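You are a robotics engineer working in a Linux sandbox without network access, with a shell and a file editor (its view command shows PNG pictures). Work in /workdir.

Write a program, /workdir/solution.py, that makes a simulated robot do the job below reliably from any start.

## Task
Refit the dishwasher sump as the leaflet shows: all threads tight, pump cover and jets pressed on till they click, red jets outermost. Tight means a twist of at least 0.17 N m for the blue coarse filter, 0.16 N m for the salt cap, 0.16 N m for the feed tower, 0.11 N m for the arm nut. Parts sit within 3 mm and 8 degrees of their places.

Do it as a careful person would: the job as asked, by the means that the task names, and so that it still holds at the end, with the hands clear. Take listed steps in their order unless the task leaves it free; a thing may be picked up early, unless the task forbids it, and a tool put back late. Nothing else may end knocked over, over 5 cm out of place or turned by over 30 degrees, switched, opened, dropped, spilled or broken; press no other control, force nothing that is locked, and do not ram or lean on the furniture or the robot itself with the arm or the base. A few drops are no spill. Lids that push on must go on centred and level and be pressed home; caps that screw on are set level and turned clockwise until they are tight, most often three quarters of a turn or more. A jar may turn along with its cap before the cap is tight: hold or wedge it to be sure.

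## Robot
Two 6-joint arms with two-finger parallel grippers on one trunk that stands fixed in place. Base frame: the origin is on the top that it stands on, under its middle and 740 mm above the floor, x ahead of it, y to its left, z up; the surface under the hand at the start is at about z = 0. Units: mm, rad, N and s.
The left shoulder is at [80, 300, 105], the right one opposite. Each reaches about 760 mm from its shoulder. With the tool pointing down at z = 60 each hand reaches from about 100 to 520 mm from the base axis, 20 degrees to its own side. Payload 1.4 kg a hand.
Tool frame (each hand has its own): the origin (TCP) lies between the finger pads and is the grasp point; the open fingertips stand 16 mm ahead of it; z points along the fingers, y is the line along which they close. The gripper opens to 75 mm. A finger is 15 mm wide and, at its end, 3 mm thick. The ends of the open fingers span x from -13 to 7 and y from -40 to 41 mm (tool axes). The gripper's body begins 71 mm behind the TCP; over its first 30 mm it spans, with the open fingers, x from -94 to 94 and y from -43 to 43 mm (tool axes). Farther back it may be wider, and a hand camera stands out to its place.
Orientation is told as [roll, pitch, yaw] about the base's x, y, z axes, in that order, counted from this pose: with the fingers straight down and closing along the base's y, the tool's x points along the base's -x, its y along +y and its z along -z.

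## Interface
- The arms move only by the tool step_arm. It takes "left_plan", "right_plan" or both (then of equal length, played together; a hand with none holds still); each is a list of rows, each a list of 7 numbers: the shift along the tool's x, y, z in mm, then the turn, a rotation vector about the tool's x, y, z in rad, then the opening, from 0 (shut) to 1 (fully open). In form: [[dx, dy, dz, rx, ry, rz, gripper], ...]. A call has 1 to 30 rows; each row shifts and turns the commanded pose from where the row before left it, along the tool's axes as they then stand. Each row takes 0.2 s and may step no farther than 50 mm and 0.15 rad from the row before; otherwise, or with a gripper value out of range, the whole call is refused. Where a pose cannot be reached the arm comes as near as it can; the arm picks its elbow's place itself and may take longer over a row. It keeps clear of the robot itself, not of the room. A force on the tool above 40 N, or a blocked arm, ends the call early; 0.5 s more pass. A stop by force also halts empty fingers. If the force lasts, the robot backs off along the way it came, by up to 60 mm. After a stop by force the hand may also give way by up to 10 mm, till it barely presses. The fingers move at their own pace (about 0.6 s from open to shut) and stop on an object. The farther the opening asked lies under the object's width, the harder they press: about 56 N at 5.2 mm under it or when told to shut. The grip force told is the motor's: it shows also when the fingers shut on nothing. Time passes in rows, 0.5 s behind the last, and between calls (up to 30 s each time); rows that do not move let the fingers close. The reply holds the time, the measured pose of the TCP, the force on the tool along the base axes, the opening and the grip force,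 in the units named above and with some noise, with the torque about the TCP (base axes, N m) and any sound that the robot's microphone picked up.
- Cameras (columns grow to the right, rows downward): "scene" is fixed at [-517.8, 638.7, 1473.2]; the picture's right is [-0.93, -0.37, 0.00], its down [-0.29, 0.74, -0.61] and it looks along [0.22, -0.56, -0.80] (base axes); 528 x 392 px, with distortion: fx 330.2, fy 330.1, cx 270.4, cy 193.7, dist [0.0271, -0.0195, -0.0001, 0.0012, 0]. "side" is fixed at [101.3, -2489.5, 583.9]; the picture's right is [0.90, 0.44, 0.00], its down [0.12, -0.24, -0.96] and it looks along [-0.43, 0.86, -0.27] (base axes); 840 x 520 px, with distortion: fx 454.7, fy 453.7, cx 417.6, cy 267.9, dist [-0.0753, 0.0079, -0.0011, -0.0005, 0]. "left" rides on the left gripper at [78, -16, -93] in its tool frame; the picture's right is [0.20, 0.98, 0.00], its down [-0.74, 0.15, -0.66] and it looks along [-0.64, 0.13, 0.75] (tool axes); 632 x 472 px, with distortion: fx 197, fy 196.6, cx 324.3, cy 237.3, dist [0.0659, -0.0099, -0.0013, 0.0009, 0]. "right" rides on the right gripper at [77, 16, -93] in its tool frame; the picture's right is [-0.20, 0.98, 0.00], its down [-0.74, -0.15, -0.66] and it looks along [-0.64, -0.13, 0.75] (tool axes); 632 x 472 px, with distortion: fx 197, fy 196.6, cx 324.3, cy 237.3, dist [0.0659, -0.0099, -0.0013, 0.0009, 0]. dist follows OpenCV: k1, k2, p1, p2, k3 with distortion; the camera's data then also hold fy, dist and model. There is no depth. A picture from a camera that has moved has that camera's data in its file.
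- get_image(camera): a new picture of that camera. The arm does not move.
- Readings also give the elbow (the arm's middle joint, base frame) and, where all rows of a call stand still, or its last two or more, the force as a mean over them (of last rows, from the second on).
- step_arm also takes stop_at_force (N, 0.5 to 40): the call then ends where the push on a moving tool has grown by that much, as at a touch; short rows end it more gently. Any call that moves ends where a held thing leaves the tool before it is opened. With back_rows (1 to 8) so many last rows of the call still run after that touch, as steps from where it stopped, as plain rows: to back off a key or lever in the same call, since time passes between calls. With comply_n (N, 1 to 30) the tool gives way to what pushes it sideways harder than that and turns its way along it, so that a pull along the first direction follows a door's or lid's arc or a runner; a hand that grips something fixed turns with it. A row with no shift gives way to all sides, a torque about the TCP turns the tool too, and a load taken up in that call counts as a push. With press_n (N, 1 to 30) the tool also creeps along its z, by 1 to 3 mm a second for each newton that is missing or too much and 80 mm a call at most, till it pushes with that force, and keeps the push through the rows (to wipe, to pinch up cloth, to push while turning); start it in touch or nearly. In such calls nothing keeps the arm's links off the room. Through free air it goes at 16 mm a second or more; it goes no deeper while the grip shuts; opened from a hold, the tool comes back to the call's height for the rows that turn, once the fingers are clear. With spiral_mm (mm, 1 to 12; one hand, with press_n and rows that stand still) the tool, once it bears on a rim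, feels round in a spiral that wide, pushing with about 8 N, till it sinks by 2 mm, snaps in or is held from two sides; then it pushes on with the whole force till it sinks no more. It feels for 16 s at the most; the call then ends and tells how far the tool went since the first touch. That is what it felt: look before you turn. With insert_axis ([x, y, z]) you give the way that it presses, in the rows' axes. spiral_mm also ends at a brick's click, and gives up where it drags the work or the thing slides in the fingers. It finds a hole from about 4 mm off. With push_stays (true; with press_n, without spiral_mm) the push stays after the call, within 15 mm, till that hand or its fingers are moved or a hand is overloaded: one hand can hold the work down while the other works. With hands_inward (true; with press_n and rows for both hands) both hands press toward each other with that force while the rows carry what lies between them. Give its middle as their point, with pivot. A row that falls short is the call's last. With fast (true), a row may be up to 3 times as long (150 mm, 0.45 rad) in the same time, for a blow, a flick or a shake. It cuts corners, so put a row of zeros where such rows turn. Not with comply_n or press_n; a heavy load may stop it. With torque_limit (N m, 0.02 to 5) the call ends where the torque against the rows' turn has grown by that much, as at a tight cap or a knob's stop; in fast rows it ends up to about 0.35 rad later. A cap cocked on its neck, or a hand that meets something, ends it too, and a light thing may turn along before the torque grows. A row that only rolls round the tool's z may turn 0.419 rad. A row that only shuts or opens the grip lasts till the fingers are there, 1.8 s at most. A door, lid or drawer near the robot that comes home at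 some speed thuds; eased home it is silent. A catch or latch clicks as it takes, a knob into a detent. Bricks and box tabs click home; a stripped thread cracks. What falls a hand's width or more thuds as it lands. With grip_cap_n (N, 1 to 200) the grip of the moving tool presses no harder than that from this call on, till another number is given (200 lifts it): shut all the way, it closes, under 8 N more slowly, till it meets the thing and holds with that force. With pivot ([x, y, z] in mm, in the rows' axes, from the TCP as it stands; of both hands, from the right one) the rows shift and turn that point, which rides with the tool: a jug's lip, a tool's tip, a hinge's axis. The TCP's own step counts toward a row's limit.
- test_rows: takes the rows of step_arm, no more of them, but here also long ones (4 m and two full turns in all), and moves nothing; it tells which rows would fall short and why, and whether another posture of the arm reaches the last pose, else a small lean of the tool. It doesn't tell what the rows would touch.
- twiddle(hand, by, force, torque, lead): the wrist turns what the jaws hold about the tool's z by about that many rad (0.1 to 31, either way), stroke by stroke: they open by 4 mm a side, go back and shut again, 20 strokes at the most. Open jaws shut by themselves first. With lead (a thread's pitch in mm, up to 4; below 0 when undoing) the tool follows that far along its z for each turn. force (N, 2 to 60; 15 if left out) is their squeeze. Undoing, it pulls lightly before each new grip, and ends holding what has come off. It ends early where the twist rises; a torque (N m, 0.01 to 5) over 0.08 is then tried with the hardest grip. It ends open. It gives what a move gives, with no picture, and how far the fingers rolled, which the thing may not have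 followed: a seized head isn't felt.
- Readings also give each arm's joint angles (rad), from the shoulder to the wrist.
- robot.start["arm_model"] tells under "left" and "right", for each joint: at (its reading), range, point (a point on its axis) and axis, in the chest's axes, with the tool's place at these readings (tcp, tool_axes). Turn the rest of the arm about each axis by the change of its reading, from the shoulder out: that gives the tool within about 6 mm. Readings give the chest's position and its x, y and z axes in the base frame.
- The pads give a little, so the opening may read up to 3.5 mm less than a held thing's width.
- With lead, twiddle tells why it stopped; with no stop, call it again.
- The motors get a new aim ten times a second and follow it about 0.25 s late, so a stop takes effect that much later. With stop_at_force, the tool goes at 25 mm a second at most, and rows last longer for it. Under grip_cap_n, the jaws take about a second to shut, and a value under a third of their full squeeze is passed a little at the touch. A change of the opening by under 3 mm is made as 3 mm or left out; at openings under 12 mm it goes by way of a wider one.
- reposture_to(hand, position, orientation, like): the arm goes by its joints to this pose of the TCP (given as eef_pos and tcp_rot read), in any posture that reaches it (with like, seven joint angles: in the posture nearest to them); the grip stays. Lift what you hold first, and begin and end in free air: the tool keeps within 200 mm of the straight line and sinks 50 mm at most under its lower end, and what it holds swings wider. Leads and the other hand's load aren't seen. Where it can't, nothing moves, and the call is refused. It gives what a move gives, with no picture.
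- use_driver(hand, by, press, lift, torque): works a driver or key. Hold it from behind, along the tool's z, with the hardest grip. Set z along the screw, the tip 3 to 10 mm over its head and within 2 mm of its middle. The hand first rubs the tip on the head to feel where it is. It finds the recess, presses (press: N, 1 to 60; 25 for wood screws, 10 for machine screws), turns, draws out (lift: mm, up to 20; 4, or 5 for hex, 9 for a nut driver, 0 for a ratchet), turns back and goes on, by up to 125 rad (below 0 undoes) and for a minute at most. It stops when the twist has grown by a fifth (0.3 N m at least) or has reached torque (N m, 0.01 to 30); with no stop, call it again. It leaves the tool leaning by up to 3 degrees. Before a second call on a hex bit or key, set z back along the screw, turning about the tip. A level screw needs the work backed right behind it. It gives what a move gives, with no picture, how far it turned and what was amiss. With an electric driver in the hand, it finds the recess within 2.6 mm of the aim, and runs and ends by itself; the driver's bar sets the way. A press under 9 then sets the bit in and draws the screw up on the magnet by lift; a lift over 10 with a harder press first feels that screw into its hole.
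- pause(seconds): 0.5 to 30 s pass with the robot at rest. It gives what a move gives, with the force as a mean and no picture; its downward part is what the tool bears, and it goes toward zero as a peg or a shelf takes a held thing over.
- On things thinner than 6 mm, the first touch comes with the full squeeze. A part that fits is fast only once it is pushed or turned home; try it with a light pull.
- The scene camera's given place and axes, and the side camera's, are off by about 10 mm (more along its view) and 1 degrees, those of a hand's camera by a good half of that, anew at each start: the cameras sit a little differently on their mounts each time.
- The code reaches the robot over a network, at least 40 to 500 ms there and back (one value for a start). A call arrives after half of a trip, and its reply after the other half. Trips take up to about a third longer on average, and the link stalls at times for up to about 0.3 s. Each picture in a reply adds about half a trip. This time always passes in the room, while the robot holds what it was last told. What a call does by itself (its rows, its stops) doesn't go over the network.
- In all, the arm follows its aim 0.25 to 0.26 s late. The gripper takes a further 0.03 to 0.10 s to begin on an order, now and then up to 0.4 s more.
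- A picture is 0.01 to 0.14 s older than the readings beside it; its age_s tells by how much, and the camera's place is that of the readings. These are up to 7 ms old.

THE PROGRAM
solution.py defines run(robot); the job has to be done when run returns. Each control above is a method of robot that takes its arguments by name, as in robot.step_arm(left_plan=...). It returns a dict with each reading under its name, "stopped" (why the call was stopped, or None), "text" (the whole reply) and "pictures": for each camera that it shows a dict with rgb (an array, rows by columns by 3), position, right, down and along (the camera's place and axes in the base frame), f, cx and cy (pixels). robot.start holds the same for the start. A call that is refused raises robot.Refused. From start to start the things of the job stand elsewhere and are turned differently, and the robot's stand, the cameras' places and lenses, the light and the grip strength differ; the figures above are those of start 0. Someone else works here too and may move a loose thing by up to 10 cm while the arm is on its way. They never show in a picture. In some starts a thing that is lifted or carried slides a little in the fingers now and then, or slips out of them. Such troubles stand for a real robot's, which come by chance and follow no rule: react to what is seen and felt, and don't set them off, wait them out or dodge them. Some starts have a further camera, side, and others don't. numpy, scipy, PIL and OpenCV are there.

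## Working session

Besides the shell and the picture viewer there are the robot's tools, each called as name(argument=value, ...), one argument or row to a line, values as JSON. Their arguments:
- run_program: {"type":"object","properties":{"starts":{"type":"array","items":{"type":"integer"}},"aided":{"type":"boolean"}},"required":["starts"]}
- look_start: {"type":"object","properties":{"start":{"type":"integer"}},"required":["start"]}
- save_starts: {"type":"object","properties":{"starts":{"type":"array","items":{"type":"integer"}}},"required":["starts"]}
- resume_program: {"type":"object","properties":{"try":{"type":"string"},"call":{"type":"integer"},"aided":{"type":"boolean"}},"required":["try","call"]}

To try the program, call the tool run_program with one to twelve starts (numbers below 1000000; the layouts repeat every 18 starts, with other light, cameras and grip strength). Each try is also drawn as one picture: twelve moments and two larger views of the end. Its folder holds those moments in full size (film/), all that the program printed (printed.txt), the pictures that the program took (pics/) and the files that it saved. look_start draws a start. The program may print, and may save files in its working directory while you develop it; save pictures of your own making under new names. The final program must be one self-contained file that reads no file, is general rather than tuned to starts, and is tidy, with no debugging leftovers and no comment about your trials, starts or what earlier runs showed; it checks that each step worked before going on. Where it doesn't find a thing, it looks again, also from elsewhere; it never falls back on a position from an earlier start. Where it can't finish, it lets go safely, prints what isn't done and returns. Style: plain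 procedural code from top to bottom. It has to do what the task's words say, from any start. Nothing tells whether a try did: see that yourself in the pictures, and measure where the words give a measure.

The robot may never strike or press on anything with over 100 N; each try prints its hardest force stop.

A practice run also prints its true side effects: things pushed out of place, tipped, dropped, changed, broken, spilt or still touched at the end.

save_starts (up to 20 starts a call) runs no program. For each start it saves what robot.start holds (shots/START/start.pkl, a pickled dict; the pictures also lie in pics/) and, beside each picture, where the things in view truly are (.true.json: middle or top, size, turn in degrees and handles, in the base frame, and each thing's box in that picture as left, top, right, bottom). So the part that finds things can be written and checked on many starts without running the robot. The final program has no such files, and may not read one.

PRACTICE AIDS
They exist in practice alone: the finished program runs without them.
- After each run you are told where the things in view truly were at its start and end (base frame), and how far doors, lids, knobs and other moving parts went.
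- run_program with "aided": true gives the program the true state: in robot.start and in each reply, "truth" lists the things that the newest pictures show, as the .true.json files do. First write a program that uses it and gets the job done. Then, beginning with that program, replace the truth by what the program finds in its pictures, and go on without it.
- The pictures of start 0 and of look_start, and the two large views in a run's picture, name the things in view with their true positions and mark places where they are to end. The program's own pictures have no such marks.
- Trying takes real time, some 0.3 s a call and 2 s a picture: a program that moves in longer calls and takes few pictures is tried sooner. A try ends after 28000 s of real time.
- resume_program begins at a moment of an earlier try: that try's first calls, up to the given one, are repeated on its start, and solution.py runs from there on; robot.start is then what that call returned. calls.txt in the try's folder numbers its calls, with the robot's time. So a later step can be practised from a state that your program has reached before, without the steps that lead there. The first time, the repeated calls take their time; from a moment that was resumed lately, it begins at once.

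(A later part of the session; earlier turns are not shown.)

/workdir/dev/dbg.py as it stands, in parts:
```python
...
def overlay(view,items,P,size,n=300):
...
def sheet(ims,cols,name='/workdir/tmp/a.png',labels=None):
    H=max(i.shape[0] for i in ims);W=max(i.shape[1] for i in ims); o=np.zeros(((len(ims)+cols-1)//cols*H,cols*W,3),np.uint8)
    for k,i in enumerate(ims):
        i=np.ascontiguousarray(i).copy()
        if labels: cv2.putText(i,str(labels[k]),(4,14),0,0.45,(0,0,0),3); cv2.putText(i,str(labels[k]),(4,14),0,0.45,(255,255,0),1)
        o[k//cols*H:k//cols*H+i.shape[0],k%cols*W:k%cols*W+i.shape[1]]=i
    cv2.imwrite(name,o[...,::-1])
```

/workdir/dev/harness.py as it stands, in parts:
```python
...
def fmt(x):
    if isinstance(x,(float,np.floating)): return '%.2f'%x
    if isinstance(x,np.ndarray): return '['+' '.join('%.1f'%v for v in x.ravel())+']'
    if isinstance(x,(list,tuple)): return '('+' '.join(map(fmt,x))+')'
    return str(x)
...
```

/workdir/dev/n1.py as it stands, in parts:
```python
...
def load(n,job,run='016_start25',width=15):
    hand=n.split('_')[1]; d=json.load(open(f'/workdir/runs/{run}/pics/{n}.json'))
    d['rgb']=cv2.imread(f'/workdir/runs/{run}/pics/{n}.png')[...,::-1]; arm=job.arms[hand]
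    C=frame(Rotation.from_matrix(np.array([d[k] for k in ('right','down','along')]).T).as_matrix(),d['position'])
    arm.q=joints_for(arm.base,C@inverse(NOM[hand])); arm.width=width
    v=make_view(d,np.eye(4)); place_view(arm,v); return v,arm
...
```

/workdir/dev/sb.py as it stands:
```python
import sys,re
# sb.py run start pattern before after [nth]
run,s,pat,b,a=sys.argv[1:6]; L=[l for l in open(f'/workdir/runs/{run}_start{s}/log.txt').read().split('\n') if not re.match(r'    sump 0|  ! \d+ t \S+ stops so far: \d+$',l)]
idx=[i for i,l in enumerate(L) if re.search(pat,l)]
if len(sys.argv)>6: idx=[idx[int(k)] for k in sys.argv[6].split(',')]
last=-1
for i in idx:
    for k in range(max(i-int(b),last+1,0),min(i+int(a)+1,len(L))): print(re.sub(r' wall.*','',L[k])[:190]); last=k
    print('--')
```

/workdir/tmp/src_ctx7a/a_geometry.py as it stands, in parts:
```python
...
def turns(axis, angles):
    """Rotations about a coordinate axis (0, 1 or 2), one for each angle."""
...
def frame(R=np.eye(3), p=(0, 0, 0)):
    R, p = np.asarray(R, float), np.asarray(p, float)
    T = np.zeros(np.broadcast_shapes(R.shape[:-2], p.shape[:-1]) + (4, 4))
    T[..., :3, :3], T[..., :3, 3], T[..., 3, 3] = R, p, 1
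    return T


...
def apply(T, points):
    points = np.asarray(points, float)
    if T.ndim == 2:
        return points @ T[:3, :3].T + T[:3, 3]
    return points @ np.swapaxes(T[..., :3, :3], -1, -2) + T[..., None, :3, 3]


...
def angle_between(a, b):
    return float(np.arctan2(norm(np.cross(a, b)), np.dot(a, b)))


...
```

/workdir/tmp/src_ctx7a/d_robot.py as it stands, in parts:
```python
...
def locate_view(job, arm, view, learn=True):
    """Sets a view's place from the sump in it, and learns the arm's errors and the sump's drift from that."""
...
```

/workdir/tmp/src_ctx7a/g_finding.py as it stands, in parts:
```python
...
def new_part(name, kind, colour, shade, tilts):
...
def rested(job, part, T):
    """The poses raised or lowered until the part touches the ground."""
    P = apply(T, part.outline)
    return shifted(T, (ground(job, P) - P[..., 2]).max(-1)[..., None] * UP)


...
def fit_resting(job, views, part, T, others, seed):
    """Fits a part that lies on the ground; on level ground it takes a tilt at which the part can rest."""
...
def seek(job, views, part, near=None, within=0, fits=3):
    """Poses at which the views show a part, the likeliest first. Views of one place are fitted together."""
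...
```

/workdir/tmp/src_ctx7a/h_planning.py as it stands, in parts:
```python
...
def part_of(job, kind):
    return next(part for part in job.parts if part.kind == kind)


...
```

```bash
cd /workdir; for s in 21 24 27; do python dev/sb.py 019 $s "blocked" 14 3 | grep -v "#"; done; grep -nE "^ ?(66[6-9]|67[0-2]) " runs/019_start21/calls.txt | cut -c1-300; head -3 runs/019_start21/calls.txt | cut -c1-300
```

```text
  load [0.4 -0.0 -0.5 -0.1 0.4 0.2] 0.74 54 y 0.00
  support [2.8 0.4 -0.2 -0.0 -0.1 0.1] 0.55 234 2
  hover [-0.4 0.5 11.3] 3.46 rim 8.60 bearing 2.50
    lower 4.27 [0.5 1.0 5.6] F [1.5 1.6 1.7]
    lower -2.73 [1.0 1.3 4.8] F [1.5 1.5 4.0]
    wiggle 1.20 [-4.0 -0.5 -2.7] F [2.0 2.6 5.7]
  load [0.1 0.1 -0.2 -0.2 0.1 0.2] 0.69 40 y 0.10
  slip [-0.8 -0.5 1.7] sight [81.4 51.7 -26.5] doubt 0.46 depth 0.25 score 0.51 tilt 3.44
    press 9 [-1.6 -0.2 -4.7] F [-0.9 1.1 6.8] 0
    press 14 [-3.2 -1.6 -7.1] F [-1.3 -0.6 12.2] 0
  ! 671 t 1257.9 heard: snap | stops so far: 1 | stopped in row 1 (right hand): the arm was blocked; the commanded pose is now the measured one
    press 19 [1.0 0.4 -3.1] F [0.2 -0.4 1.0] 1
  support [2.6 -0.4 -0.3 -0.2 0.2 0.7] 0.54 196 2
--
  load [0.1 0.1 -0.1 0.0 0.2 -0.1] 0.82 54 y 0.26
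  support [-0.4 -2.1 0.1 -0.1 -0.5 -1.1] 0.62 145 2
  hover [-0.7 0.0 11.3] 3.77 rim 8.60 bearing 2.50
    lower 4.34 [-0.3 2.0 3.8] F [0.5 1.7 0.9]
    lower -3.16 [1.2 1.6 2.8] F [1.7 2.4 2.3]
    wiggle 1.20 [-4.3 -0.4 -6.5] F [2.1 2.8 4.7]
  load [0.1 -0.1 -0.1 0.0 0.3 -0.0] 0.80 40 y 0.15
  slip [0.2 -0.6 1.4] sight [68.8 69.1 -22.2] doubt 1.17 depth 0.08 score 0.61 tilt 4.02
    press 9 [-0.9 -1.0 -9.5] F [0.0 1.5 7.0] 0
  ! 804 t 1448.2 stops so far: 1 | stopped in row 1 (right hand): the arm was blocked; the commanded pose is now the measured one
    press 14 [2.9 1.7 -4.8] F [0.3 0.5 1.9] 0
  ! 805 t 1450.4 heard: snap | stops so far: 2 | stopped in row 5 (right hand): the arm was blocked; the commanded pose is now the measured one
    press 19 [1.4 1.0 -7.9] F [-0.1 0.6 4.5] 1
--
  support [-1.1 -0.9 -0.2 0.1 -0.1 -0.9] 0.68 121 2
--
  load [-0.0 -0.0 0.0 -0.2 0.4 0.2] 0.82 55 y 0.14
  support [0.9 0.5 -0.1 0.1 -0.2 0.1] 0.57 240 2
  hover [0.0 -0.8 10.8] 3.49 rim 8.60 bearing 2.50
    lower 3.85 [0.6 -0.0 6.9] F [2.5 4.4 1.9]
    wiggle 1.20 [-6.0 -0.7 -1.5] F [1.4 2.3 3.6]
  load [0.1 -0.1 -0.1 -0.0 0.4 0.0] 0.81 41 y 0.03
  slip [-0.0 -0.3 1.5] sight [69.1 67.8 -25.2] doubt 0.54 depth 0.09 score 0.56 tilt 3.35
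    press 9 [-0.9 -0.8 -3.7] F [0.2 -0.3 6.4] 0
    press 14 [-1.5 -2.5 -6.0] F [-1.1 0.5 9.5] 0
  ! 707 t 1425.5 heard: snap | stops so far: 1 | stopped in row 1 (right hand): the arm was blocked; the commanded pose is now the measured one
    press 19 [1.6 0.7 -2.4] F [-0.2 0.1 2.5] 1
  support [0.8 0.6 0.4 0.1 -0.0 1.9] 0.60 204 2
--
666:666 1250.3 s step_arm
667:667 1254.2 s step_arm
668:668 1254.3 s get_image
669:669 1255.5 s step_arm
670:670 1256.5 s step_arm
671:671 1257.9 s step_arm
672:672 1259.0 s step_arm
1 1.4 s step_arm
2 1.7 s get_image
3 3.9 s step_arm
```

```bash
cd /workdir; python dev/sb.py 019 24 SETBACK 10 12 | cut -c1-170
```

```text
      #114 p116 seat 0.66: mine-true [-1.1 0.7 -0.1] true [424.0, -8.0, 131.0] tilt 0 yaw -86.0 [122.0, 140.0]
KEEP 642
PART spray arm call 642 t 1186.90
PART green jet call 642 t 1186.90
  inspect [382.7 -417.3 9.2] right ((0.65 [382.8 -413.8 9.6] 90.05) (0.65 [382.8 -413.7 9.6] 90.06) (0.65 [382.8 -413.8 9.6] 90.07) (0.65 [382.8 -413.7 9.6] 90.05))
      #115 p118 inspect 0.65: mine-true [-1.8 0.0 1.6] true [388.0, -411.0, 8.0] tilt 90 yaw -9.0 [-3.0, 19.0]
      #116 p118 inspect 0.65: mine-true [-1.8 0.0 1.6] true [388.0, -411.0, 8.0] tilt 90 yaw -9.0 [-3.0, 19.0]
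  plan right 3.85 lean 70.00 15.80 joints (-0.03 0.43 1.84 0.96 0.33 -1.41) False
  again [2.0 1.5 0.1] 0.08 68 0.00
      #117 p119 again 0.08: mine-true [75.2 -29.4 1.3] true [313.0, -380.0, 8.0] tilt 90 yaw 119.0 [-2.0, 17.0]
SETBACK green jet it is no longer where it was
  support [-0.4 0.1 0.1 0.1 -0.2 -0.4] 0.68 196 2
      #118 p121 support 0.68: mine-true [-0.3 0.1 -0.6] true [422.0, 60.0, 119.0] tilt 0 yaw -89.0 [106.0, 131.0]
  inspect [382.9 -413.7 9.3] right ((0.07 [382.8 -424.2 9.3] 89.97) (0.06 [383.0 -424.5 9.3] 89.99) (0.06 [383.2 -429.0 9.0] 89.98) (0.06 [383.4 -419.5 9.4] 89.99))
      #119 p123 inspect 0.07: mine-true [87.2 -45.4 1.3] true [300.0, -377.0, 8.0] tilt 90 yaw 116.0 [-2.0, 17.0]
      #120 p123 inspect 0.07: mine-true [87.2 -45.4 1.3] true [300.0, -377.0, 8.0] tilt 90 yaw 116.0 [-2.0, 17.0]
  inspect [294.9 -379.3 9.8] right ((0.61 [294.6 -380.0 9.1] 89.97) (0.60 [294.6 -380.0 9.0] 89.97) (0.60 [294.6 -380.0 9.1] 89.98) (0.43 [294.1 -379.7 10.6] 133.98))
      #121 p125 inspect 0.61: mine-true [-1.1 -1.4 1.1] true [300.0, -377.0, 8.0] tilt 90 yaw 116.0 [-2.0, 17.0]
      #122 p125 inspect 0.61: mine-true [-1.1 -1.4 1.1] true [300.0, -377.0, 8.0] tilt 90 yaw 116.0 [-2.0, 17.0]
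  plan right 9.10 lean -50.00 15.80 joints (-0.59 -0.24 2.54 0.49 -0.60 -0.93) True
  again [-1.2 -1.2 -0.2] 0.69 63 0.68
      #123 p126 again 0.69: mine-true [-2.2 -2.5 0.9] true [300.0, -377.0, 8.0] tilt 90 yaw 116.0 [-2.0, 17.0]
  again [-0.5 0.7 -0.3] 0.68 67 0.48
--
      #124 p127 again 0.68: mine-true [-2.7 -1.8 0.7] true [300.0, -377.0, 8.0] tilt 90 yaw 116.0 [-2.0, 17.0]
  grip right miss [-0.5 0.4 -1.1] width 14.40 15.80 F [-1.1 1.0 0.6]
  load [-2.0 0.4 -0.6 -0.4 0.0 -0.5] 0.69 49 y 0.36
      #125 p128 load 0.69: mine-true [-1.5 -3.0 1.4] true [288.0, -382.0, 46.0] tilt 90 yaw 119.0 [37.0, 56.0]
SETBACK green jet it cannot be put down as it is held
  load [-0.0 0.2 0.2 -0.5 0.1 -0.6] 0.72 49 y 0.60
      #126 p129 load 0.72: mine-true [-1.6 -2.8 0.6] true [276.0, -389.0, 84.0] tilt 89 yaw 118.0 [74.0, 93.0]
  put down [301.0 -376.3 8.4] 88.38 3.03
  load [-0.0 0.1 -0.0 -0.3 -0.0 -0.4] 0.72 49 y 0.73
      #127 p130 load 0.72: mine-true [-2.0 -2.2 0.3] true [291.0, -380.0, 32.0] tilt 90 yaw 119.0 [22.0, 42.0]
    lower -3.72 [-0.6 1.3 -0.4] F [-1.6 0.9 7.0]
  support [-0.4 0.5 0.0 0.0 -0.2 -0.1] 0.69 196 2
      #128 p132 support 0.69: mine-true [-0.4 0.5 -0.7] true [422.0, 60.0, 119.0] tilt 0 yaw -89.0 [106.0, 131.0]
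  inspect [292.3 -378.9 8.2] right ((0.64 [295.3 -379.3 6.4] 89.86) (0.64 [295.4 -379.3 6.5] 89.91) (0.64 [295.4 -379.3 6.5] 89.88) (0.64 [295.5 -379.4 6.5] 89.87))
      #129 p134 inspect 0.64: mine-true [1.4 -1.6 -1.6] true [298.0, -375.0, 8.0] tilt 90 yaw 118.0 [-2.0, 17.0]
      #130 p134 inspect 0.64: mine-true [1.4 -1.6 -1.6] true [298.0, -375.0, 8.0] tilt 90 yaw 118.0 [-2.0, 17.0]
  plan right 10.72 lean 180.00 18.20 joints (-0.30 -0.01 2.26 0.74 0.18 0.77) True
--
  again [-3.0 0.8 1.0] 0.66 71 0.69
      #131 p135 again 0.66: mine-true [-1.5 -1.1 -0.5] true [298.0, -375.0, 8.0] tilt 90 yaw 118.0 [-2.0, 17.0]
  again [0.5 0.6 1.2] 0.56 79 0.54
      #132 p136 again 0.56: mine-true [-1.1 -0.3 0.8] true [298.0, -375.0, 8.0] tilt 90 yaw 118.0 [-2.0, 17.0]
  grip right miss [-0.5 0.5 -1.1] width 17.20 18.20 F [0.8 0.7 0.5]
  load [-0.4 0.1 -1.8 -0.1 0.0 0.5] 0.73 39 y 9.18
      #133 p137 load 0.73: mine-true [-1.3 1.0 1.1] true [295.0, -372.0, 50.0] tilt 90 yaw 120.0 [40.0, 59.0]
SETBACK green jet it cannot be put down as it is held
  load [0.2 -0.0 -0.1 0.1 0.0 0.2] 0.66 39 y 9.18
      #134 p138 load 0.66: mine-true [-1.7 1.4 1.8] true [292.0, -367.0, 90.0] tilt 91 yaw 122.0 [81.0, 100.0]
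    lower 18.46 [0.2 -0.0 17.6] F [0.3 -0.5 0.5]
    lower 10.61 [0.1 -0.1 9.9] F [0.0 -0.5 1.1]
    lower 2.87 [-1.0 -0.3 2.1] F [0.6 0.4 0.9]
    lower -4.94 [-0.8 0.3 1.0] F [-0.3 1.0 8.3]
  support [-0.2 0.3 -0.1 0.1 -0.2 0.0] 0.69 194 2
      #135 p140 support 0.69: mine-true [-0.1 0.3 -0.8] true [422.0, 60.0, 119.0] tilt 0 yaw -89.0 [106.0, 131.0]
  inspect [292.1 -377.6 9.3] right ((0.61 [291.0 -378.2 12.1] 89.88) (0.61 [291.0 -378.2 12.1] 89.86) (0.61 [291.0 -378.2 12.0] 89.91) (0.61 [291.0 -378.2 12.1] 89.88))
      #136 p142 inspect 0.61: mine-true [-3.0 -0.6 4.1] true [298.0, -376.0, 8.0] tilt 90 yaw 119.0 [-2.0, 17.0]
      #137 p142 inspect 0.61: mine-true [-3.0 -0.6 4.1] true [298.0, -376.0, 8.0] tilt 90 yaw 119.0 [-2.0, 17.0]
  plan right 8.23 lean -55.00 15.80 joints (-0.54 -0.22 2.47 0.59 -0.53 -0.96) True
--
```

```bash
cd /workdir; python dev/sb.py 019 33 SETBACK 6 6 | cut -c1-170
```

```text
KEEP 713
PART spray arm call 713 t 1295.70
PART red jet call 713 t 1295.70
  inspect [511.9 -121.2 10.5] right ((0.39 [509.0 -120.0 7.6] 90.20) (0.39 [509.0 -119.9 7.5] 90.21) (0.39 [508.9 -120.0 7.7] 90.19) (0.37 [513.5 -119.7 9.2] 134.01))
      #143 p138 inspect 0.39: mine-true [-5.8 -0.4 -0.4] true [515.0, -117.0, 8.0] tilt 90 yaw 92.0 [-3.0, 19.0]
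      #144 p138 inspect 0.39: mine-true [-5.8 -0.4 -0.4] true [515.0, -117.0, 8.0] tilt 90 yaw 92.0 [-3.0, 19.0]
SETBACK red jet no hand can take it where it lies
  support [-0.5 0.6 -1.0 0.1 -0.1 -0.2] 0.61 162 2
      #145 p140 support 0.61: mine-true [-0.5 -0.5 -1.7] true [422.0, 111.0, 119.0] tilt 0 yaw -92.0 [106.0, 131.0]
  inspect [508.8 -120.3 8.3] right ((0.43 [515.6 -118.4 7.6] 98.58) (0.41 [509.3 -119.9 7.4] 90.13) (0.41 [509.3 -119.9 7.4] 90.12) (0.41 [509.3 -119.9 7.4] 90.14))
      #146 p142 inspect 0.43: mine-true [4.0 1.4 -0.4] true [515.0, -117.0, 8.0] tilt 90 yaw 92.0 [-3.0, 19.0]
      #147 p142 inspect 0.43: mine-true [4.0 1.4 -0.4] true [515.0, -117.0, 8.0] tilt 90 yaw 92.0 [-3.0, 19.0]
SETBACK red jet no hand can take it where it lies
--
  support [-0.5 0.8 -0.7 0.1 -0.1 -0.2] 0.60 152 2
      #148 p144 support 0.60: mine-true [-0.5 -0.2 -1.4] true [422.0, 111.0, 119.0] tilt 0 yaw -92.0 [106.0, 131.0]
  inspect [515.6 -118.4 7.7] right ((0.45 [515.5 -118.3 6.5] 90.16) (0.45 [515.5 -118.3 6.6] 90.18) (0.45 [515.5 -118.3 6.6] 90.12) (0.45 [515.7 -118.2 6.3] 90.06))
      #149 p146 inspect 0.45: mine-true [3.2 0.7 -1.5] true [515.0, -117.0, 8.0] tilt 90 yaw 92.0 [-3.0, 19.0]
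      #150 p146 inspect 0.45: mine-true [3.2 0.7 -1.5] true [515.0, -117.0, 8.0] tilt 90 yaw 92.0 [-3.0, 19.0]
  plan right 10.85 lean 180.00 18.20 joints (0.39 0.69 1.37 0.67 0.15 0.32) True
--
  again [2.2 13.2 1.0] 0.47 69 -0.14
      #151 p147 again 0.47: mine-true [5.3 13.9 -0.4] true [515.0, -117.0, 8.0] tilt 90 yaw 92.0 [-3.0, 19.0]
SETBACK red jet it is no longer where it was
  support [-0.3 1.1 -1.0 -0.0 -0.1 -0.2] 0.60 153 2
      #152 p149 support 0.60: mine-true [-0.2 0.1 -1.7] true [422.0, 111.0, 119.0] tilt 0 yaw -92.0 [106.0, 131.0]
  inspect [515.5 -118.3 6.7] right ((0.45 [515.7 -118.2 6.7] 90.10) (0.45 [515.8 -118.2 6.6] 90.12) (0.45 [515.9 -118.2 6.5] 90.12) (0.45 [515.8 -118.2 6.6] 90.09))
      #153 p151 inspect 0.45: mine-true [4.3 1.5 -1.3] true [515.0, -117.0, 8.0] tilt 90 yaw 92.0 [-3.0, 19.0]
      #154 p151 inspect 0.45: mine-true [4.3 1.5 -1.3] true [515.0, -117.0, 8.0] tilt 90 yaw 92.0 [-3.0, 19.0]
  plan right 11.95 lean 180.00 18.20 joints (0.36 0.98 0.80 1.19 0.06 0.32) True
--
  again [-16.6 -5.1 -1.6] 0.47 71 0.57
      #155 p152 again 0.47: mine-true [-12.5 -3.7 -2.6] true [515.0, -117.0, 8.0] tilt 90 yaw 92.0 [-3.0, 19.0]
  again [1.0 -2.8 1.1] 0.23 77 -0.19
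      #156 p153 again 0.23: mine-true [-11.6 -6.5 -1.5] true [515.0, -117.0, 8.0] tilt 90 yaw 92.0 [-3.0, 19.0]
SETBACK red jet it is no longer where it was
  support [-0.1 0.4 -0.6 0.3 -0.1 0.3] 0.55 150 2
      #157 p155 support 0.55: mine-true [0.0 -0.7 -1.3] true [422.0, 111.0, 119.0] tilt 0 yaw -92.0 [106.0, 131.0]
  inspect [499.0 -123.4 5.4] right ((0.63 [516.7 -119.9 5.6] 89.85) (0.63 [516.7 -119.9 5.6] 89.86) (0.63 [516.7 -119.9 5.6] 89.87) (0.40 [516.0 -119.2 7.3] 90.11))
      #158 p157 inspect 0.63: mine-true [5.2 -0.2 -2.4] true [515.0, -117.0, 8.0] tilt 90 yaw 92.0 [-3.0, 19.0]
      #159 p157 inspect 0.63: mine-true [5.2 -0.2 -2.4] true [515.0, -117.0, 8.0] tilt 90 yaw 92.0 [-3.0, 19.0]
  plan right 10.45 lean 130.00 15.80 joints (0.42 0.56 1.65 0.35 0.23 0.32) True
--
      #160 p158 again 0.54: mine-true [6.7 0.2 -2.1] true [515.0, -117.0, 8.0] tilt 90 yaw 92.0 [-3.0, 19.0]
  again [0.1 -1.5 1.0] 0.47 58 0.18
      #161 p159 again 0.47: mine-true [6.9 -1.3 -1.0] true [515.0, -117.0, 8.0] tilt 90 yaw 92.0 [-3.0, 19.0]
  grip right miss [-2.7 0.3 -1.1] width 14.60 15.80 F [1.2 1.3 -0.4]
  load [2.0 -0.2 -2.8 0.1 0.1 0.1] 0.57 45 y -0.16
      #162 p160 load 0.57: mine-true [2.1 -0.2 -0.6] true [504.0, -120.0, 47.0] tilt 89 yaw 93.0 [36.0, 58.0]
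SETBACK red jet it cannot be put down as it is held
  load [1.2 0.3 -1.7 0.1 0.3 0.2] 0.63 48 y 0.14
      #163 p161 load 0.63: mine-true [0.2 -0.1 0.5] true [487.0, -122.0, 80.0] tilt 90 yaw 92.0 [69.0, 91.0]
    lower 22.84 [0.3 0.4 26.2] F [-1.1 -0.2 1.8]
  support [0.1 0.5 -0.6 0.3 0.0 0.0] 0.55 148 2
      #164 p163 support 0.55: mine-true [0.2 -0.6 -1.3] true [422.0, 111.0, 119.0] tilt 0 yaw -92.0 [106.0, 131.0]
  inspect [517.6 -120.6 34.0] right ((0.68 [516.7 -124.9 6.8] 90.11) (0.67 [516.7 -124.9 6.8] 90.08) (0.67 [516.8 -124.9 6.5] 90.07) (0.52 [512.5 -125.0 6.5] 90.10))
--
      #167 p166 again 0.58: mine-true [5.0 -0.4 -1.2] true [519.0, -120.0, 8.0] tilt 90 yaw 92.0 [-2.0, 17.0]
  again [0.2 -1.1 1.2] 0.54 58 0.21
      #168 p167 again 0.54: mine-true [5.2 -1.5 0.0] true [519.0, -120.0, 8.0] tilt 90 yaw 92.0 [-2.0, 17.0]
  grip right miss [-2.9 -0.6 -1.6] width 14.60 15.80 F [1.1 0.4 -0.6]
  load [2.6 -0.0 -2.0 0.1 -0.0 0.1] 0.66 45 y -0.03
      #169 p168 load 0.66: mine-true [2.5 -0.2 0.6] true [506.0, -123.0, 46.0] tilt 90 yaw 93.0 [37.0, 56.0]
SETBACK red jet it cannot be put down as it is held
  load [0.9 0.3 -1.3 0.0 0.2 0.1] 0.63 49 y 0.31
      #170 p169 load 0.63: mine-true [0.7 0.5 0.9] true [490.0, -125.0, 79.0] tilt 90 yaw 91.0 [70.0, 89.0]
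    lower 23.35 [0.8 0.8 26.7] F [-0.7 -0.5 1.6]
  support [1.8 1.2 -0.1 0.1 0.0 -0.6] 0.53 148 2
      #171 p171 support 0.53: mine-true [1.9 0.1 -0.8] true [422.0, 111.0, 119.0] tilt 0 yaw -92.0 [106.0, 131.0]
  inspect [520.3 -124.0 34.1] right ((0.69 [520.1 -124.3 9.1] 90.20) (0.69 [520.1 -124.3 9.1] 90.19) (0.69 [520.1 -124.3 9.1] 90.20) (0.68 [520.1 -124.3 9.1] 90.18))
--
      #174 p174 again 0.57: mine-true [1.2 0.5 0.0] true [522.0, -120.0, 8.0] tilt 90 yaw 91.0 [-2.0, 17.0]
  again [0.2 -0.9 0.2] 0.58 58 0.22
      #175 p175 again 0.58: mine-true [1.5 -0.5 0.5] true [522.0, -120.0, 8.0] tilt 90 yaw 91.0 [-2.0, 17.0]
  grip right miss [-2.3 0.2 -1.9] width 14.60 15.80 F [-0.3 0.9 -0.3]
  load [0.4 0.2 -0.9 -0.2 0.5 -0.2] 0.63 42 y 0.19
      #176 p176 load 0.63: mine-true [0.7 1.2 -0.3] true [507.0, -123.0, 43.0] tilt 91 yaw 87.0 [33.0, 52.0]
SETBACK red jet it cannot be put down as it is held
  load [0.4 0.1 -0.6 -0.1 0.2 -0.2] 0.67 43 y 0.31
      #177 p177 load 0.67: mine-true [-0.9 1.6 0.7] true [494.0, -123.0, 78.0] tilt 91 yaw 86.0 [68.0, 87.0]
    lower 23.27 [0.7 0.9 26.4] F [-0.1 -0.1 1.4]
  support [-0.7 0.5 -1.2 -0.0 -0.0 0.3] 0.60 175 2
      #178 p179 support 0.60: mine-true [-0.6 -0.5 -1.9] true [422.0, 111.0, 119.0] tilt 0 yaw -92.0 [106.0, 131.0]
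  inspect [519.9 -122.8 33.9] right ((0.68 [522.0 -124.2 8.0] 90.19) (0.68 [522.0 -124.2 8.0] 90.21) (0.68 [522.0 -124.2 8.0] 90.19) (0.68 [522.0 -124.2 8.0] 90.18))
--
```

```bash
cd /workdir; python dev/sb.py 019 44 "PART spray arm" 0 12 | cut -c1-200; ls runs/019_start44/*.pkl; python - <<'E'
import cv2,glob
fs=sorted(glob.glob('/workdir/runs/019_start44/pics/*.png'),key=lambda n:int(n.split('/')[-1].split('_')[0]))
import numpy as np
a=cv2.imread('/workdir/runs/019_start44/pics/000_scene.png'); a=cv2.resize(a,(636,472))
ims=[a]+[cv2.imread(f) for f in fs[-3:]]
ims=[cv2.resize(i,(632,472)) for i in ims]
cv2.imwrite('/workdir/tmp/a.png',np.vstack([np.hstack(ims[:2]),np.hstack(ims[2:])]))
E
```

```text
PART spray arm call 411 t 757.60
  inspect [172.1 -319.6 6.5] left ((0.53 [172.4 -316.8 7.6] 179.25) (0.53 [172.5 -316.9 7.5] 179.31) (0.53 [172.5 -316.9 7.5] 179.31) (0.53 [172.4 -317.0 7.5] 179.30))
      #74 p85 inspect 0.53: mine-true [-0.1 1.0 -5.4] true [166.0, -316.0, 13.0] tilt 0 yaw -99.0 [0.0, 25.0]
      #75 p85 inspect 0.53: mine-true [-0.1 1.0 -5.4] true [166.0, -316.0, 13.0] tilt 0 yaw -99.0 [0.0, 25.0]
SETBACK spray arm no hand can take it where it lies
  inspect [172.3 -317.0 8.6] left ((0.54 [172.4 -316.6 8.9] 179.37) (0.54 [172.4 -316.5 9.0] 179.35) (0.54 [172.4 -316.5 9.0] 179.37) (0.54 [172.4 -316.5 8.9] 179.33))
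      #76 p89 inspect 0.54: mine-true [-0.6 1.8 -4.1] true [166.0, -316.0, 13.0] tilt 0 yaw -99.0 [0.0, 25.0]
      #77 p89 inspect 0.54: mine-true [-0.6 1.8 -4.1] true [166.0, -316.0, 13.0] tilt 0 yaw -99.0 [0.0, 25.0]
SETBACK spray arm no hand can take it where it lies
  inspect [172.3 -316.7 9.5] left ((0.51 [171.8 -315.1 10.1] 179.12) (0.51 [171.8 -315.1 10.1] 179.15) (0.51 [171.8 -315.0 10.1] 179.14) (0.50 [171.9 -315.0 10.1] 179.12))
      #78 p93 inspect 0.51: mine-true [-1.5 3.6 -2.9] true [166.0, -316.0, 13.0] tilt 0 yaw -99.0 [0.0, 25.0]
      #79 p93 inspect 0.51: mine-true [-1.5 3.6 -2.9] true [166.0, -316.0, 13.0] tilt 0 yaw -99.0 [0.0, 25.0]
SETBACK spray arm no hand can take it where it lies
--
runs/019_start44/job100.pkl
runs/019_start44/job128.pkl
runs/019_start44/job156.pkl
runs/019_start44/job237.pkl
runs/019_start44/job24.pkl
runs/019_start44/job288.pkl
runs/019_start44/job381.pkl
runs/019_start44/job411.pkl
runs/019_start44/job53.pkl
runs/019_start44/job77.pkl
```

View /workdir/tmp/a.png

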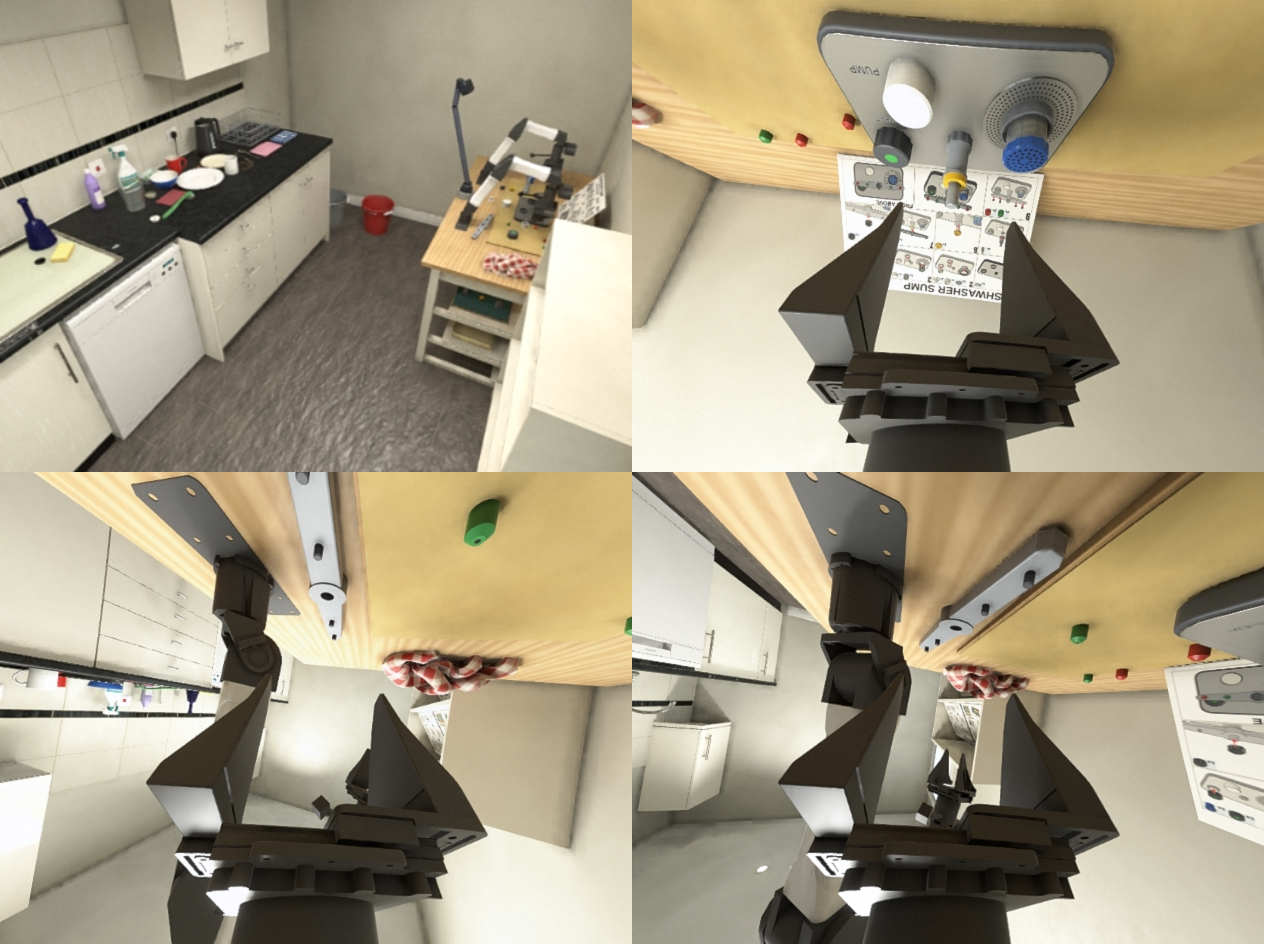

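```bash
cd /workdir; cat > dev/ld.py <<'E'
from n1 import *
import glob
def run_data(run,call):
    job=pickle.load(open(f'/workdir/runs/{run}/job{call}.pkl','rb')); job.robot=None
    names=sorted([os.path.basename(f)[:-4] for f in glob.glob(f'/workdir/runs/{run}/pics/*.png')],key=lambda n:int(n.split('_')[0])); names=[n for n in names if int(n.split('_')[0])>0]
    fresh=[new_part(*e) for e in PARTS]
    for p,q in zip(job.parts,fresh):
        for k,v in q.__dict__.items():
            if k in ('shape','tilts','outline','skin','middle','size','shade') or k not in p.__dict__: p.__dict__[k]=v
    def view(k,width=75):
        v,arm=load(names[k-1],job,run,width); locate_view(job,arm,v); return v
    return job,view
E
cat > dev/q1.py <<'E'
from ld import *
job,view=run_data('019_start44',411); sa=part_of(job,'spray arm'); vs=[view(84),view(85)]
print(fmt(sa.T[:3,3]),sa.T[2,2],sa.score)
fs=seek(job,vs,sa,apply(sa.T,sa.middle),50,12); ims=[]
for f in fs[:14]: print('%.2f'%f.score,fmt(apply(f.T,sa.middle)),'%.0f'%np.degrees(angle_between(f.T[:3,2],UP)),f.count)
T=rested(job,sa,frame(turns(2,np.radians(-99)),(172,-317,0)))
for seed in range(4):
    f=fit_resting(job,vs,sa,T,[],seed); print('true start %.2f'%f.score,fmt(apply(f.T,sa.middle)))
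for g in (fs[0],f): ims+=[overlay(v,[(sa.shape,g.T)],apply(g.T,sa.middle)+(0,50,0),260,500) for v in vs]
sheet(ims,2)
E
cd dev; python q1.py; python l1.py | grep -i "spray" | head -20; cat l1.py
```

```text
[172.2 -319.5 18.8] -0.999945640364798 0.6319615922837771
0.51 [169.7 -316.5 9.3] 179 303
0.51 [169.7 -316.6 9.2] 179 303
0.51 [169.7 -316.6 9.2] 179 303
0.51 [169.7 -316.5 9.3] 179 305
0.51 [169.7 -316.4 9.3] 179 305
0.51 [169.7 -316.5 9.3] 179 303
true start 0.61 [169.5 -318.7 14.6]
true start 0.61 [169.5 -318.7 14.6]
true start 0.61 [169.5 -318.7 14.7]
true start 0.62 [169.5 -318.7 14.6]
import json,glob,numpy as np,pickle,os
sh={'pump impeller':'imp','flat sieve':'sv','fine filter':'ff','salt strainer':'str','spray arm':'arm','pump cover':'cov','blue coarse filter':'bl','salt cap':'cap','feed tower':'tw','arm nut':'nut','red jet':'R','green jet':'G','yellow bearing ring':'ring'}
A={}
for s in range(18):
    th={}
    for f in glob.glob(f'../shots/{s}/pics/*.true.json'):
        for t in json.load(open(f))['things']: th[t['name'],tuple(t['centre'])]=t
    if os.path.exists(f'../runs/006_start{s}/things.pkl'):
        for t in pickle.load(open(f'../runs/006_start{s}/things.pkl','rb')):
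            if not any(k[0]==t['name'] and np.linalg.norm(np.subtract(k[1],t['centre']))<6 for k in th): th[t['name'],tuple(t['centre'])]=t
    A[s]=list(th.values())
    su=([t['centre'] for t in A[s] if t['name']=='dishwasher sump']+[[0,0]])[0]
    print(s,'S%d,%d'%tuple(su[:2]),' '.join('%s%d,%d%s'%(sh[t['name']],*t['centre'][:2],'/%d'%t['tilt'] if t['tilt']>3 else '') for t in sorted(A[s],key=lambda t:t['name']) if t['name'] in sh and 'ring' not in t['name']))
pickle.dump(A,open('layouts.pkl','wb'))
```

View /workdir/tmp/a.png

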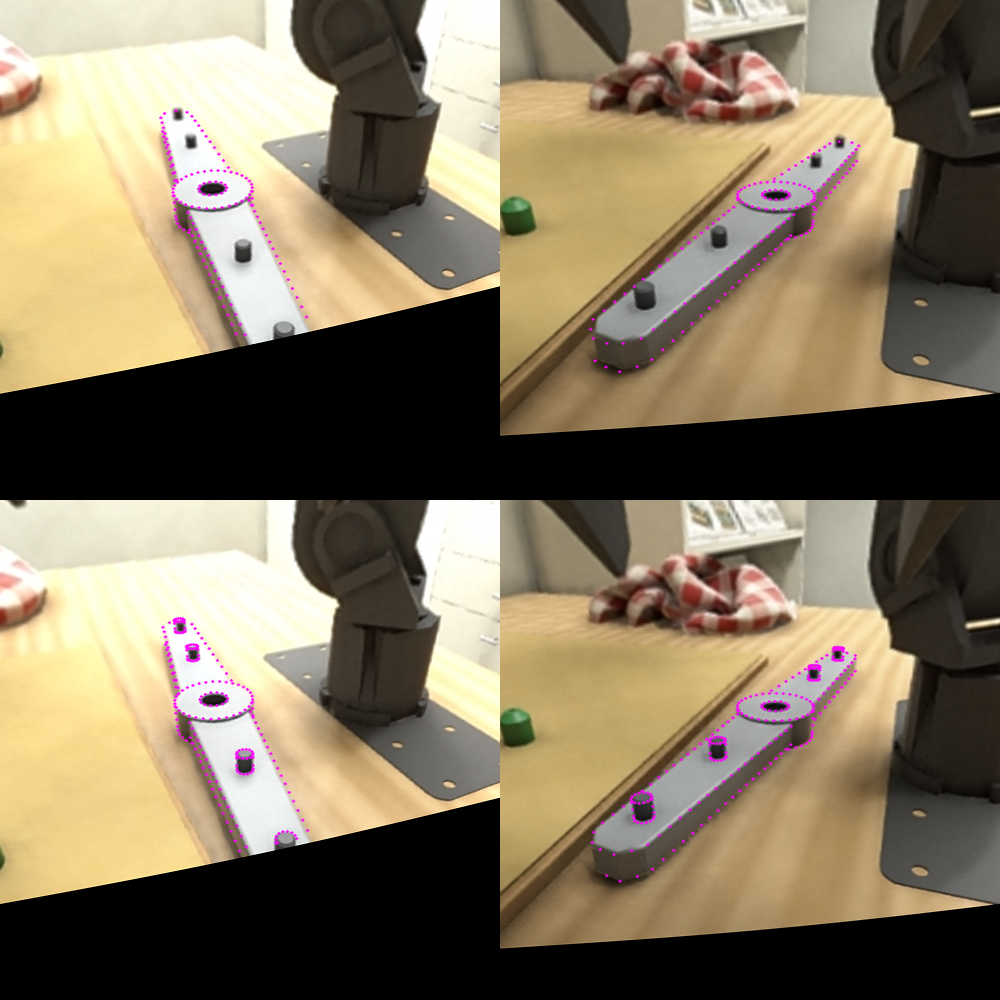

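```bash
cd /workdir/dev; python l1.py
```

```text
0 S400,10 nut179,157 bl325,415 tw318,303/91 ff470,400 sv433,245 G449,-273 G324,-235 cov283,-309 imp161,-72 R482,-201 R529,-340/180 cap392,-378 str317,-173 arm246,10
1 S400,-40 nut195,244 bl322,345 tw335,194/91 ff475,325 sv433,195 G491,-470 G434,-440 cov222,-213 imp201,-411/27 R386,-218 R382,-426 cap455,-359 str343,-255 arm148,-7
2 S400,160 nut181,375 bl323,541 tw356,422/91 ff409,556 sv457,384 G461,-196 G306,-180 cov194,-142/15 imp172,42 R497,-106 R389,-16 cap442,-273/16 str301,-32 arm246,160
3 S400,60 nut280,345 bl488,473 tw347,349/91 ff355,427 sv457,352 G419,-218 G306,-320 cov188,-228/13 imp242,-329 R415,-136 R412,-368 cap479,-262 str362,-157 arm186,78
4 S400,60 nut152,355 bl292,372 tw464,452/87 ff354,471 sv433,295 G432,-329 G495,-369/90 cov227,-273 imp238,-107 R530,-158/134 R482,-253 cap322,-280 str375,-127 arm245,97
5 S400,160 nut162,392 bl377,517 tw532,716/91 ff515,441/24 sv341,406 G523,-206/134 G298,-76 cov272,-220 imp172,-58 R458,-14 R392,-139 cap426,-273/16 str343,-55 arm219,177
6 S400,60 nut223,247 bl420,446 tw327,281/91 ff330,525/90 sv433,295 G409,-182 G388,-411/90 cov273,-188 imp156,-79 R493,-130 R441,-342 cap296,-312 str343,-155 arm246,60
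7 S400,60 nut148,312 bl294,459 tw502,470/80 ff403,390 sv433,295 G401,-170 G298,-175 cov172,-84 imp162,85 R456,-105 R410,-378/134 cap479,-350 str399,-123 arm246,60
8 S400,-40 nut194,211 bl343,351 tw333,215 ff473,318 sv433,195 G485,-388 cov248,-25 imp154,20 R428,-210 R483,-324 cap326,-355 str373,-219 arm166,-316
9 S400,60 bl326,473 tw333,315 ff436,492/21 sv432,308 G348,-209 G411,-251 cov251,-193 imp171,58 R492,-158 R404,-298 cap507,-357/15 str348,-116 arm246,60
10 S0,0 nut182,459 bl462,396 tw343,475/91 ff327,572 sv445,534 G477,-269 G353,-252 cov279,-157 imp150,-11 R514,-42 R377,-209 cap437,-201 str313,-36 arm230,127
11 S400,10 nut251,356 bl332,401 tw418,417/91 ff438,355 sv433,245 G501,-372 G355,-245 cov229,-345 imp249,-175 R392,-170 R297,-272 cap360,-336 str343,-205 arm203,67/17
12 S400,160 nut170,335 bl301,487 tw333,415 ff358,622/90 sv433,395 G343,-143 G413,-86 cov218,-155 imp177,23 R451,-48 R313,-218 cap509,-234/24 str343,-55 arm246,160
13 S350,-40 nut125,241 bl356,295 tw265,385/80 ff417,393/20 sv383,195 G349,-261 G443,-287 cov117,-167 imp150,-410/26 R398,-230 R425,-443 cap295,-331 str286,-232 arm196,-40
14 S400,110 nut198,356/23 bl393,569/82 tw295,435/91 ff494,446 sv433,345 G396,-297 G532,-308/134 cov162,-203 imp177,9 R412,-86 R515,-233/90 cap424,-206 str479,-79 arm246,110
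15 S0,0 nut194,382 bl345,581/82 tw320,457/91 ff440,488 sv433,345 G400,-254 cov168,-132 R404,-102 R515,-117/90 cap409,-175 str350,-93 arm246,110
16 S400,260 nut176,508 bl403,705/82 tw331,593/91 ff521,641/18 sv433,495 G482,2 G407,-168 cov194,-74/16 imp203,-3/32 R521,49/90 R416,-101 cap344,-11 str450,64 arm217,317
17 S400,260 nut171,590 bl437,704/82 tw364,678/80 ff337,604 sv433,495 G404,-52 G515,-74 cov188,-79/13 imp252,22 R471,71 R427,-155 cap290,-105 str356,43 arm204,225/23
```

```bash
cd /workdir; python dev/sb.py 019 47 SETBACK 12 6 | cut -c1-180;  python dev/sb.py 019 27 SETBACK 10 24 | cut -c1-180
```

```text
  inspect [204.2 71.7 19.7] left ((0.69 [201.1 68.7 20.7] 12.66) (0.68 [201.1 68.7 20.8] 12.68) (0.68 [201.1 68.7 20.7] 12.61) (0.68 [201.1 68.7 20.8] 12.60))
      #76 p87 inspect 0.69: mine-true [-1.7 -0.5 -0.3] true [201.0, 67.0, 21.0] tilt 16 yaw -109.0 [-5.0, 47.0]
      #77 p87 inspect 0.69: mine-true [-1.7 -0.5 -0.3] true [201.0, 67.0, 21.0] tilt 16 yaw -109.0 [-5.0, 47.0]
  plan left 3.58 lean 30.00 46.20 joints (-0.98 -0.26 2.48 0.47 0.28 0.91) False
  again [0.9 0.6 0.8] 0.63 265 0.54
      #78 p88 again 0.63: mine-true [-1.4 0.6 0.5] true [201.0, 67.0, 21.0] tilt 16 yaw -109.0 [-5.0, 47.0]
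  again [-0.7 -0.2 0.3] 0.66 381 0.62
      #79 p89 again 0.66: mine-true [-2.2 0.4 0.8] true [201.0, 67.0, 21.0] tilt 16 yaw -109.0 [-5.0, 47.0]
  grip left miss [-0.2 0.5 -2.1] width 44.80 46.20 F [-0.9 1.0 4.3]
  load [-1.3 0.1 0.7 -0.2 -0.3 0.0] 0.67 361 y 0.14
      #80 p90 load 0.67: mine-true [-2.3 -0.9 0.5] true [197.0, 80.0, 57.0] tilt 15 yaw -109.0 [30.0, 84.0]
  ! 420 t 789.8 stopped in row 4 (left hand): the held thing left the tool; the commanded pose is now the measured one
SETBACK spray arm it slipped out of the fingers
  inspect [284.8 39.2 26.6] left ((0.70 [249.6 61.1 23.1] 0.64) (0.70 [249.6 61.1 23.1] 0.68) (0.70 [249.6 61.1 23.1] 0.65) (0.70 [249.6 61.1 23.1] 0.67))
      #81 p94 inspect 0.70: mine-true [-1.2 -0.6 -0.9] true [249.0, 59.0, 24.0] tilt 0 yaw -98.0 [11.0, 36.0]
      #82 p94 inspect 0.70: mine-true [-1.2 -0.6 -0.9] true [249.0, 59.0, 24.0] tilt 0 yaw -98.0 [11.0, 36.0]
  plan left 3.67 lean 30.00 46.20 joints (-0.76 -0.00 2.22 0.59 0.45 0.86) False
  again [-0.9 0.4 -0.0] 0.60 284 0.73
      #83 p95 again 0.60: mine-true [-2.0 -0.1 -0.9] true [249.0, 59.0, 24.0] tilt 0 yaw -98.0 [11.0, 36.0]
--
  again [0.5 0.2 0.7] 0.65 379 0.66
      #84 p96 again 0.65: mine-true [-1.7 0.1 -0.2] true [249.0, 59.0, 24.0] tilt 0 yaw -98.0 [11.0, 36.0]
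  grip left miss [-1.0 0.4 -1.0] width 45.20 46.20 F [1.2 -0.5 0.6]
  ! 437 t 821.5 stopped in row 3 (left hand): the held thing left the tool; the commanded pose is now the measured one
SETBACK spray arm it slipped out of the fingers
  inspect [252.5 72.8 23.4] left ((0.86 [246.5 70.9 23.6] 0.55) (0.86 [246.6 70.9 23.5] 0.53) (0.86 [246.5 70.9 23.6] 0.53) (0.86 [246.5 70.9 23.5] 0.53))
      #85 p100 inspect 0.86: mine-true [-1.3 0.3 -0.4] true [246.0, 69.0, 24.0] tilt 0 yaw -98.0 [11.0, 36.0]
      #86 p100 inspect 0.86: mine-true [-1.3 0.3 -0.4] true [246.0, 69.0, 24.0] tilt 0 yaw -98.0 [11.0, 36.0]
  plan right 3.68 lean 30.00 46.20 joints (1.03 0.30 1.89 0.49 -0.23 -0.31) False
  again [0.7 0.7 -1.2] 0.60 291 0.75
      #87 p101 again 0.60: mine-true [-0.6 0.7 -1.6] true [246.0, 69.0, 24.0] tilt 0 yaw -98.0 [11.0, 36.0]
--
      #146 p155 inspect 0.67: mine-true [2.1 -0.8 -1.4] true [404.0, -298.0, 20.0] tilt 0 yaw -149.0 [11.0, 29.0]
  plan right 3.45 lean 50.00 15.80 joints (-0.29 0.20 2.13 0.58 -0.83 -1.25) False
  again [-1.1 -1.2 1.8] 0.65 72 0.74
      #147 p156 again 0.65: mine-true [1.0 -2.1 0.5] true [404.0, -298.0, 20.0] tilt 0 yaw -149.0 [11.0, 29.0]
  again [-0.2 1.3 -0.4] 0.68 76 0.42
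      #148 p157 again 0.68: mine-true [0.8 -0.8 0.1] true [404.0, -298.0, 20.0] tilt 0 yaw -149.0 [11.0, 29.0]
  grip right miss [1.9 0.1 1.1] width 14.60 15.80 F [-0.7 0.0 0.6]
  load [-1.0 0.4 -0.1 -0.1 0.1 0.1] 0.65 58 y 0.41
      #149 p158 load 0.65: mine-true [1.4 -1.8 0.5] true [395.0, -312.0, 56.0] tilt 0 yaw -150.0 [47.0, 65.0]
  ! 752 t 1493.3 stops so far: 1 | stopped in row 4 (right hand): the held thing left the tool; the commanded pose is now the measured one
SETBACK red jet it slipped out of the fingers
  support [0.2 -0.2 0.0 0.2 0.0 -0.2] 0.59 159 2
      #150 p160 support 0.59: mine-true [0.3 -0.2 -0.7] true [422.0, 60.0, 119.0] tilt 0 yaw -87.0 [106.0, 131.0]
  inspect [442.8 -225.4 21.2] right ((0.00 [445.0 -224.0 20.2] 0.00) (0.00 [446.2 -225.2 20.1] 0.00) (0.00 [445.4 -224.7 20.1] 0.00) (0.00 [445.2 -224.7 20.1] 0.00))
      #151 p162 inspect 0.00: mine-true [39.2 77.7 0.2] true [399.0, -299.0, 20.0] tilt 134 yaw 97.0 [6.0, 34.0]
      #152 p162 inspect 0.00: mine-true [39.2 77.7 0.2] true [399.0, -299.0, 20.0] tilt 134 yaw 97.0 [6.0, 34.0]
  inspect [406.3 -302.0 20.9] right ((0.42 [407.8 -303.8 18.1] 90.16) (0.41 [408.3 -302.3 21.2] 63.46) (0.41 [407.8 -303.7 18.1] 90.19) (0.40 [407.7 -303.5 18.2] 90.13))
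      #153 p164 inspect 0.42: mine-true [2.1 -2.2 -1.9] true [399.0, -299.0, 20.0] tilt 134 yaw 97.0 [6.0, 34.0]
      #154 p164 inspect 0.42: mine-true [2.1 -2.2 -1.9] true [399.0, -299.0, 20.0] tilt 134 yaw 97.0 [6.0, 34.0]
  inspect [408.6 -304.8 20.3] right ((0.58 [405.3 -303.8 21.1] 133.85) (0.58 [405.4 -303.8 21.1] 133.83) (0.57 [405.3 -303.9 21.1] 133.87) (0.37 [406.3 -304.0 18.8] 89.95))
      #155 p178 inspect 0.58: mine-true [-0.0 -1.3 1.1] true [399.0, -299.0, 20.0] tilt 134 yaw 97.0 [6.0, 34.0]
      #156 p178 inspect 0.58: mine-true [-0.0 -1.3 1.1] true [399.0, -299.0, 20.0] tilt 134 yaw 97.0 [6.0, 34.0]
  plan right 7.90 lean -100.00 15.80 joints (-0.10 0.05 2.21 0.43 -0.35 -0.62) True
  again [1.1 -0.6 -0.7] 0.60 68 0.77
      #157 p179 again 0.60: mine-true [1.0 -1.9 0.4] true [399.0, -299.0, 20.0] tilt 134 yaw 97.0 [6.0, 34.0]
  again [-0.1 1.3 -0.2] 0.60 76 0.73
      #158 p180 again 0.60: mine-true [0.9 -0.6 0.2] true [399.0, -299.0, 20.0] tilt 134 yaw 97.0 [6.0, 34.0]
  grip right miss [0.6 -0.2 2.0] width 14.60 15.80 F [0.9 0.4 1.6]
  load [-0.8 0.2 -0.7 -0.0 -0.4 -0.1] 0.66 50 y 0.20
      #159 p181 load 0.66: mine-true [1.6 -1.2 1.0] true [390.0, -304.0, 59.0] tilt 134 yaw 97.0 [45.0, 74.0]
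  put down [255.5 -303.3 18.9] 90.00 0.71
  load [-0.1 0.0 -0.1 -0.0 -0.2 0.0] 0.62 50 y 0.21
      #160 p182 load 0.62: mine-true [-0.0 0.2 0.3] true [248.0, -292.0, 44.0] tilt 91 yaw -1.0 [32.0, 55.0]
    lower -2.55 [0.4 0.4 0.6] F [-0.5 -1.6 6.6]
  inspect [255.7 -292.9 18.9] right ((0.65 [256.4 -295.0 19.8] 90.33) (0.64 [256.4 -295.0 19.8] 90.36) (0.64 [256.4 -295.0 19.9] 90.33) (0.64 [256.4 -295.0 19.8] 90.39))
--
```

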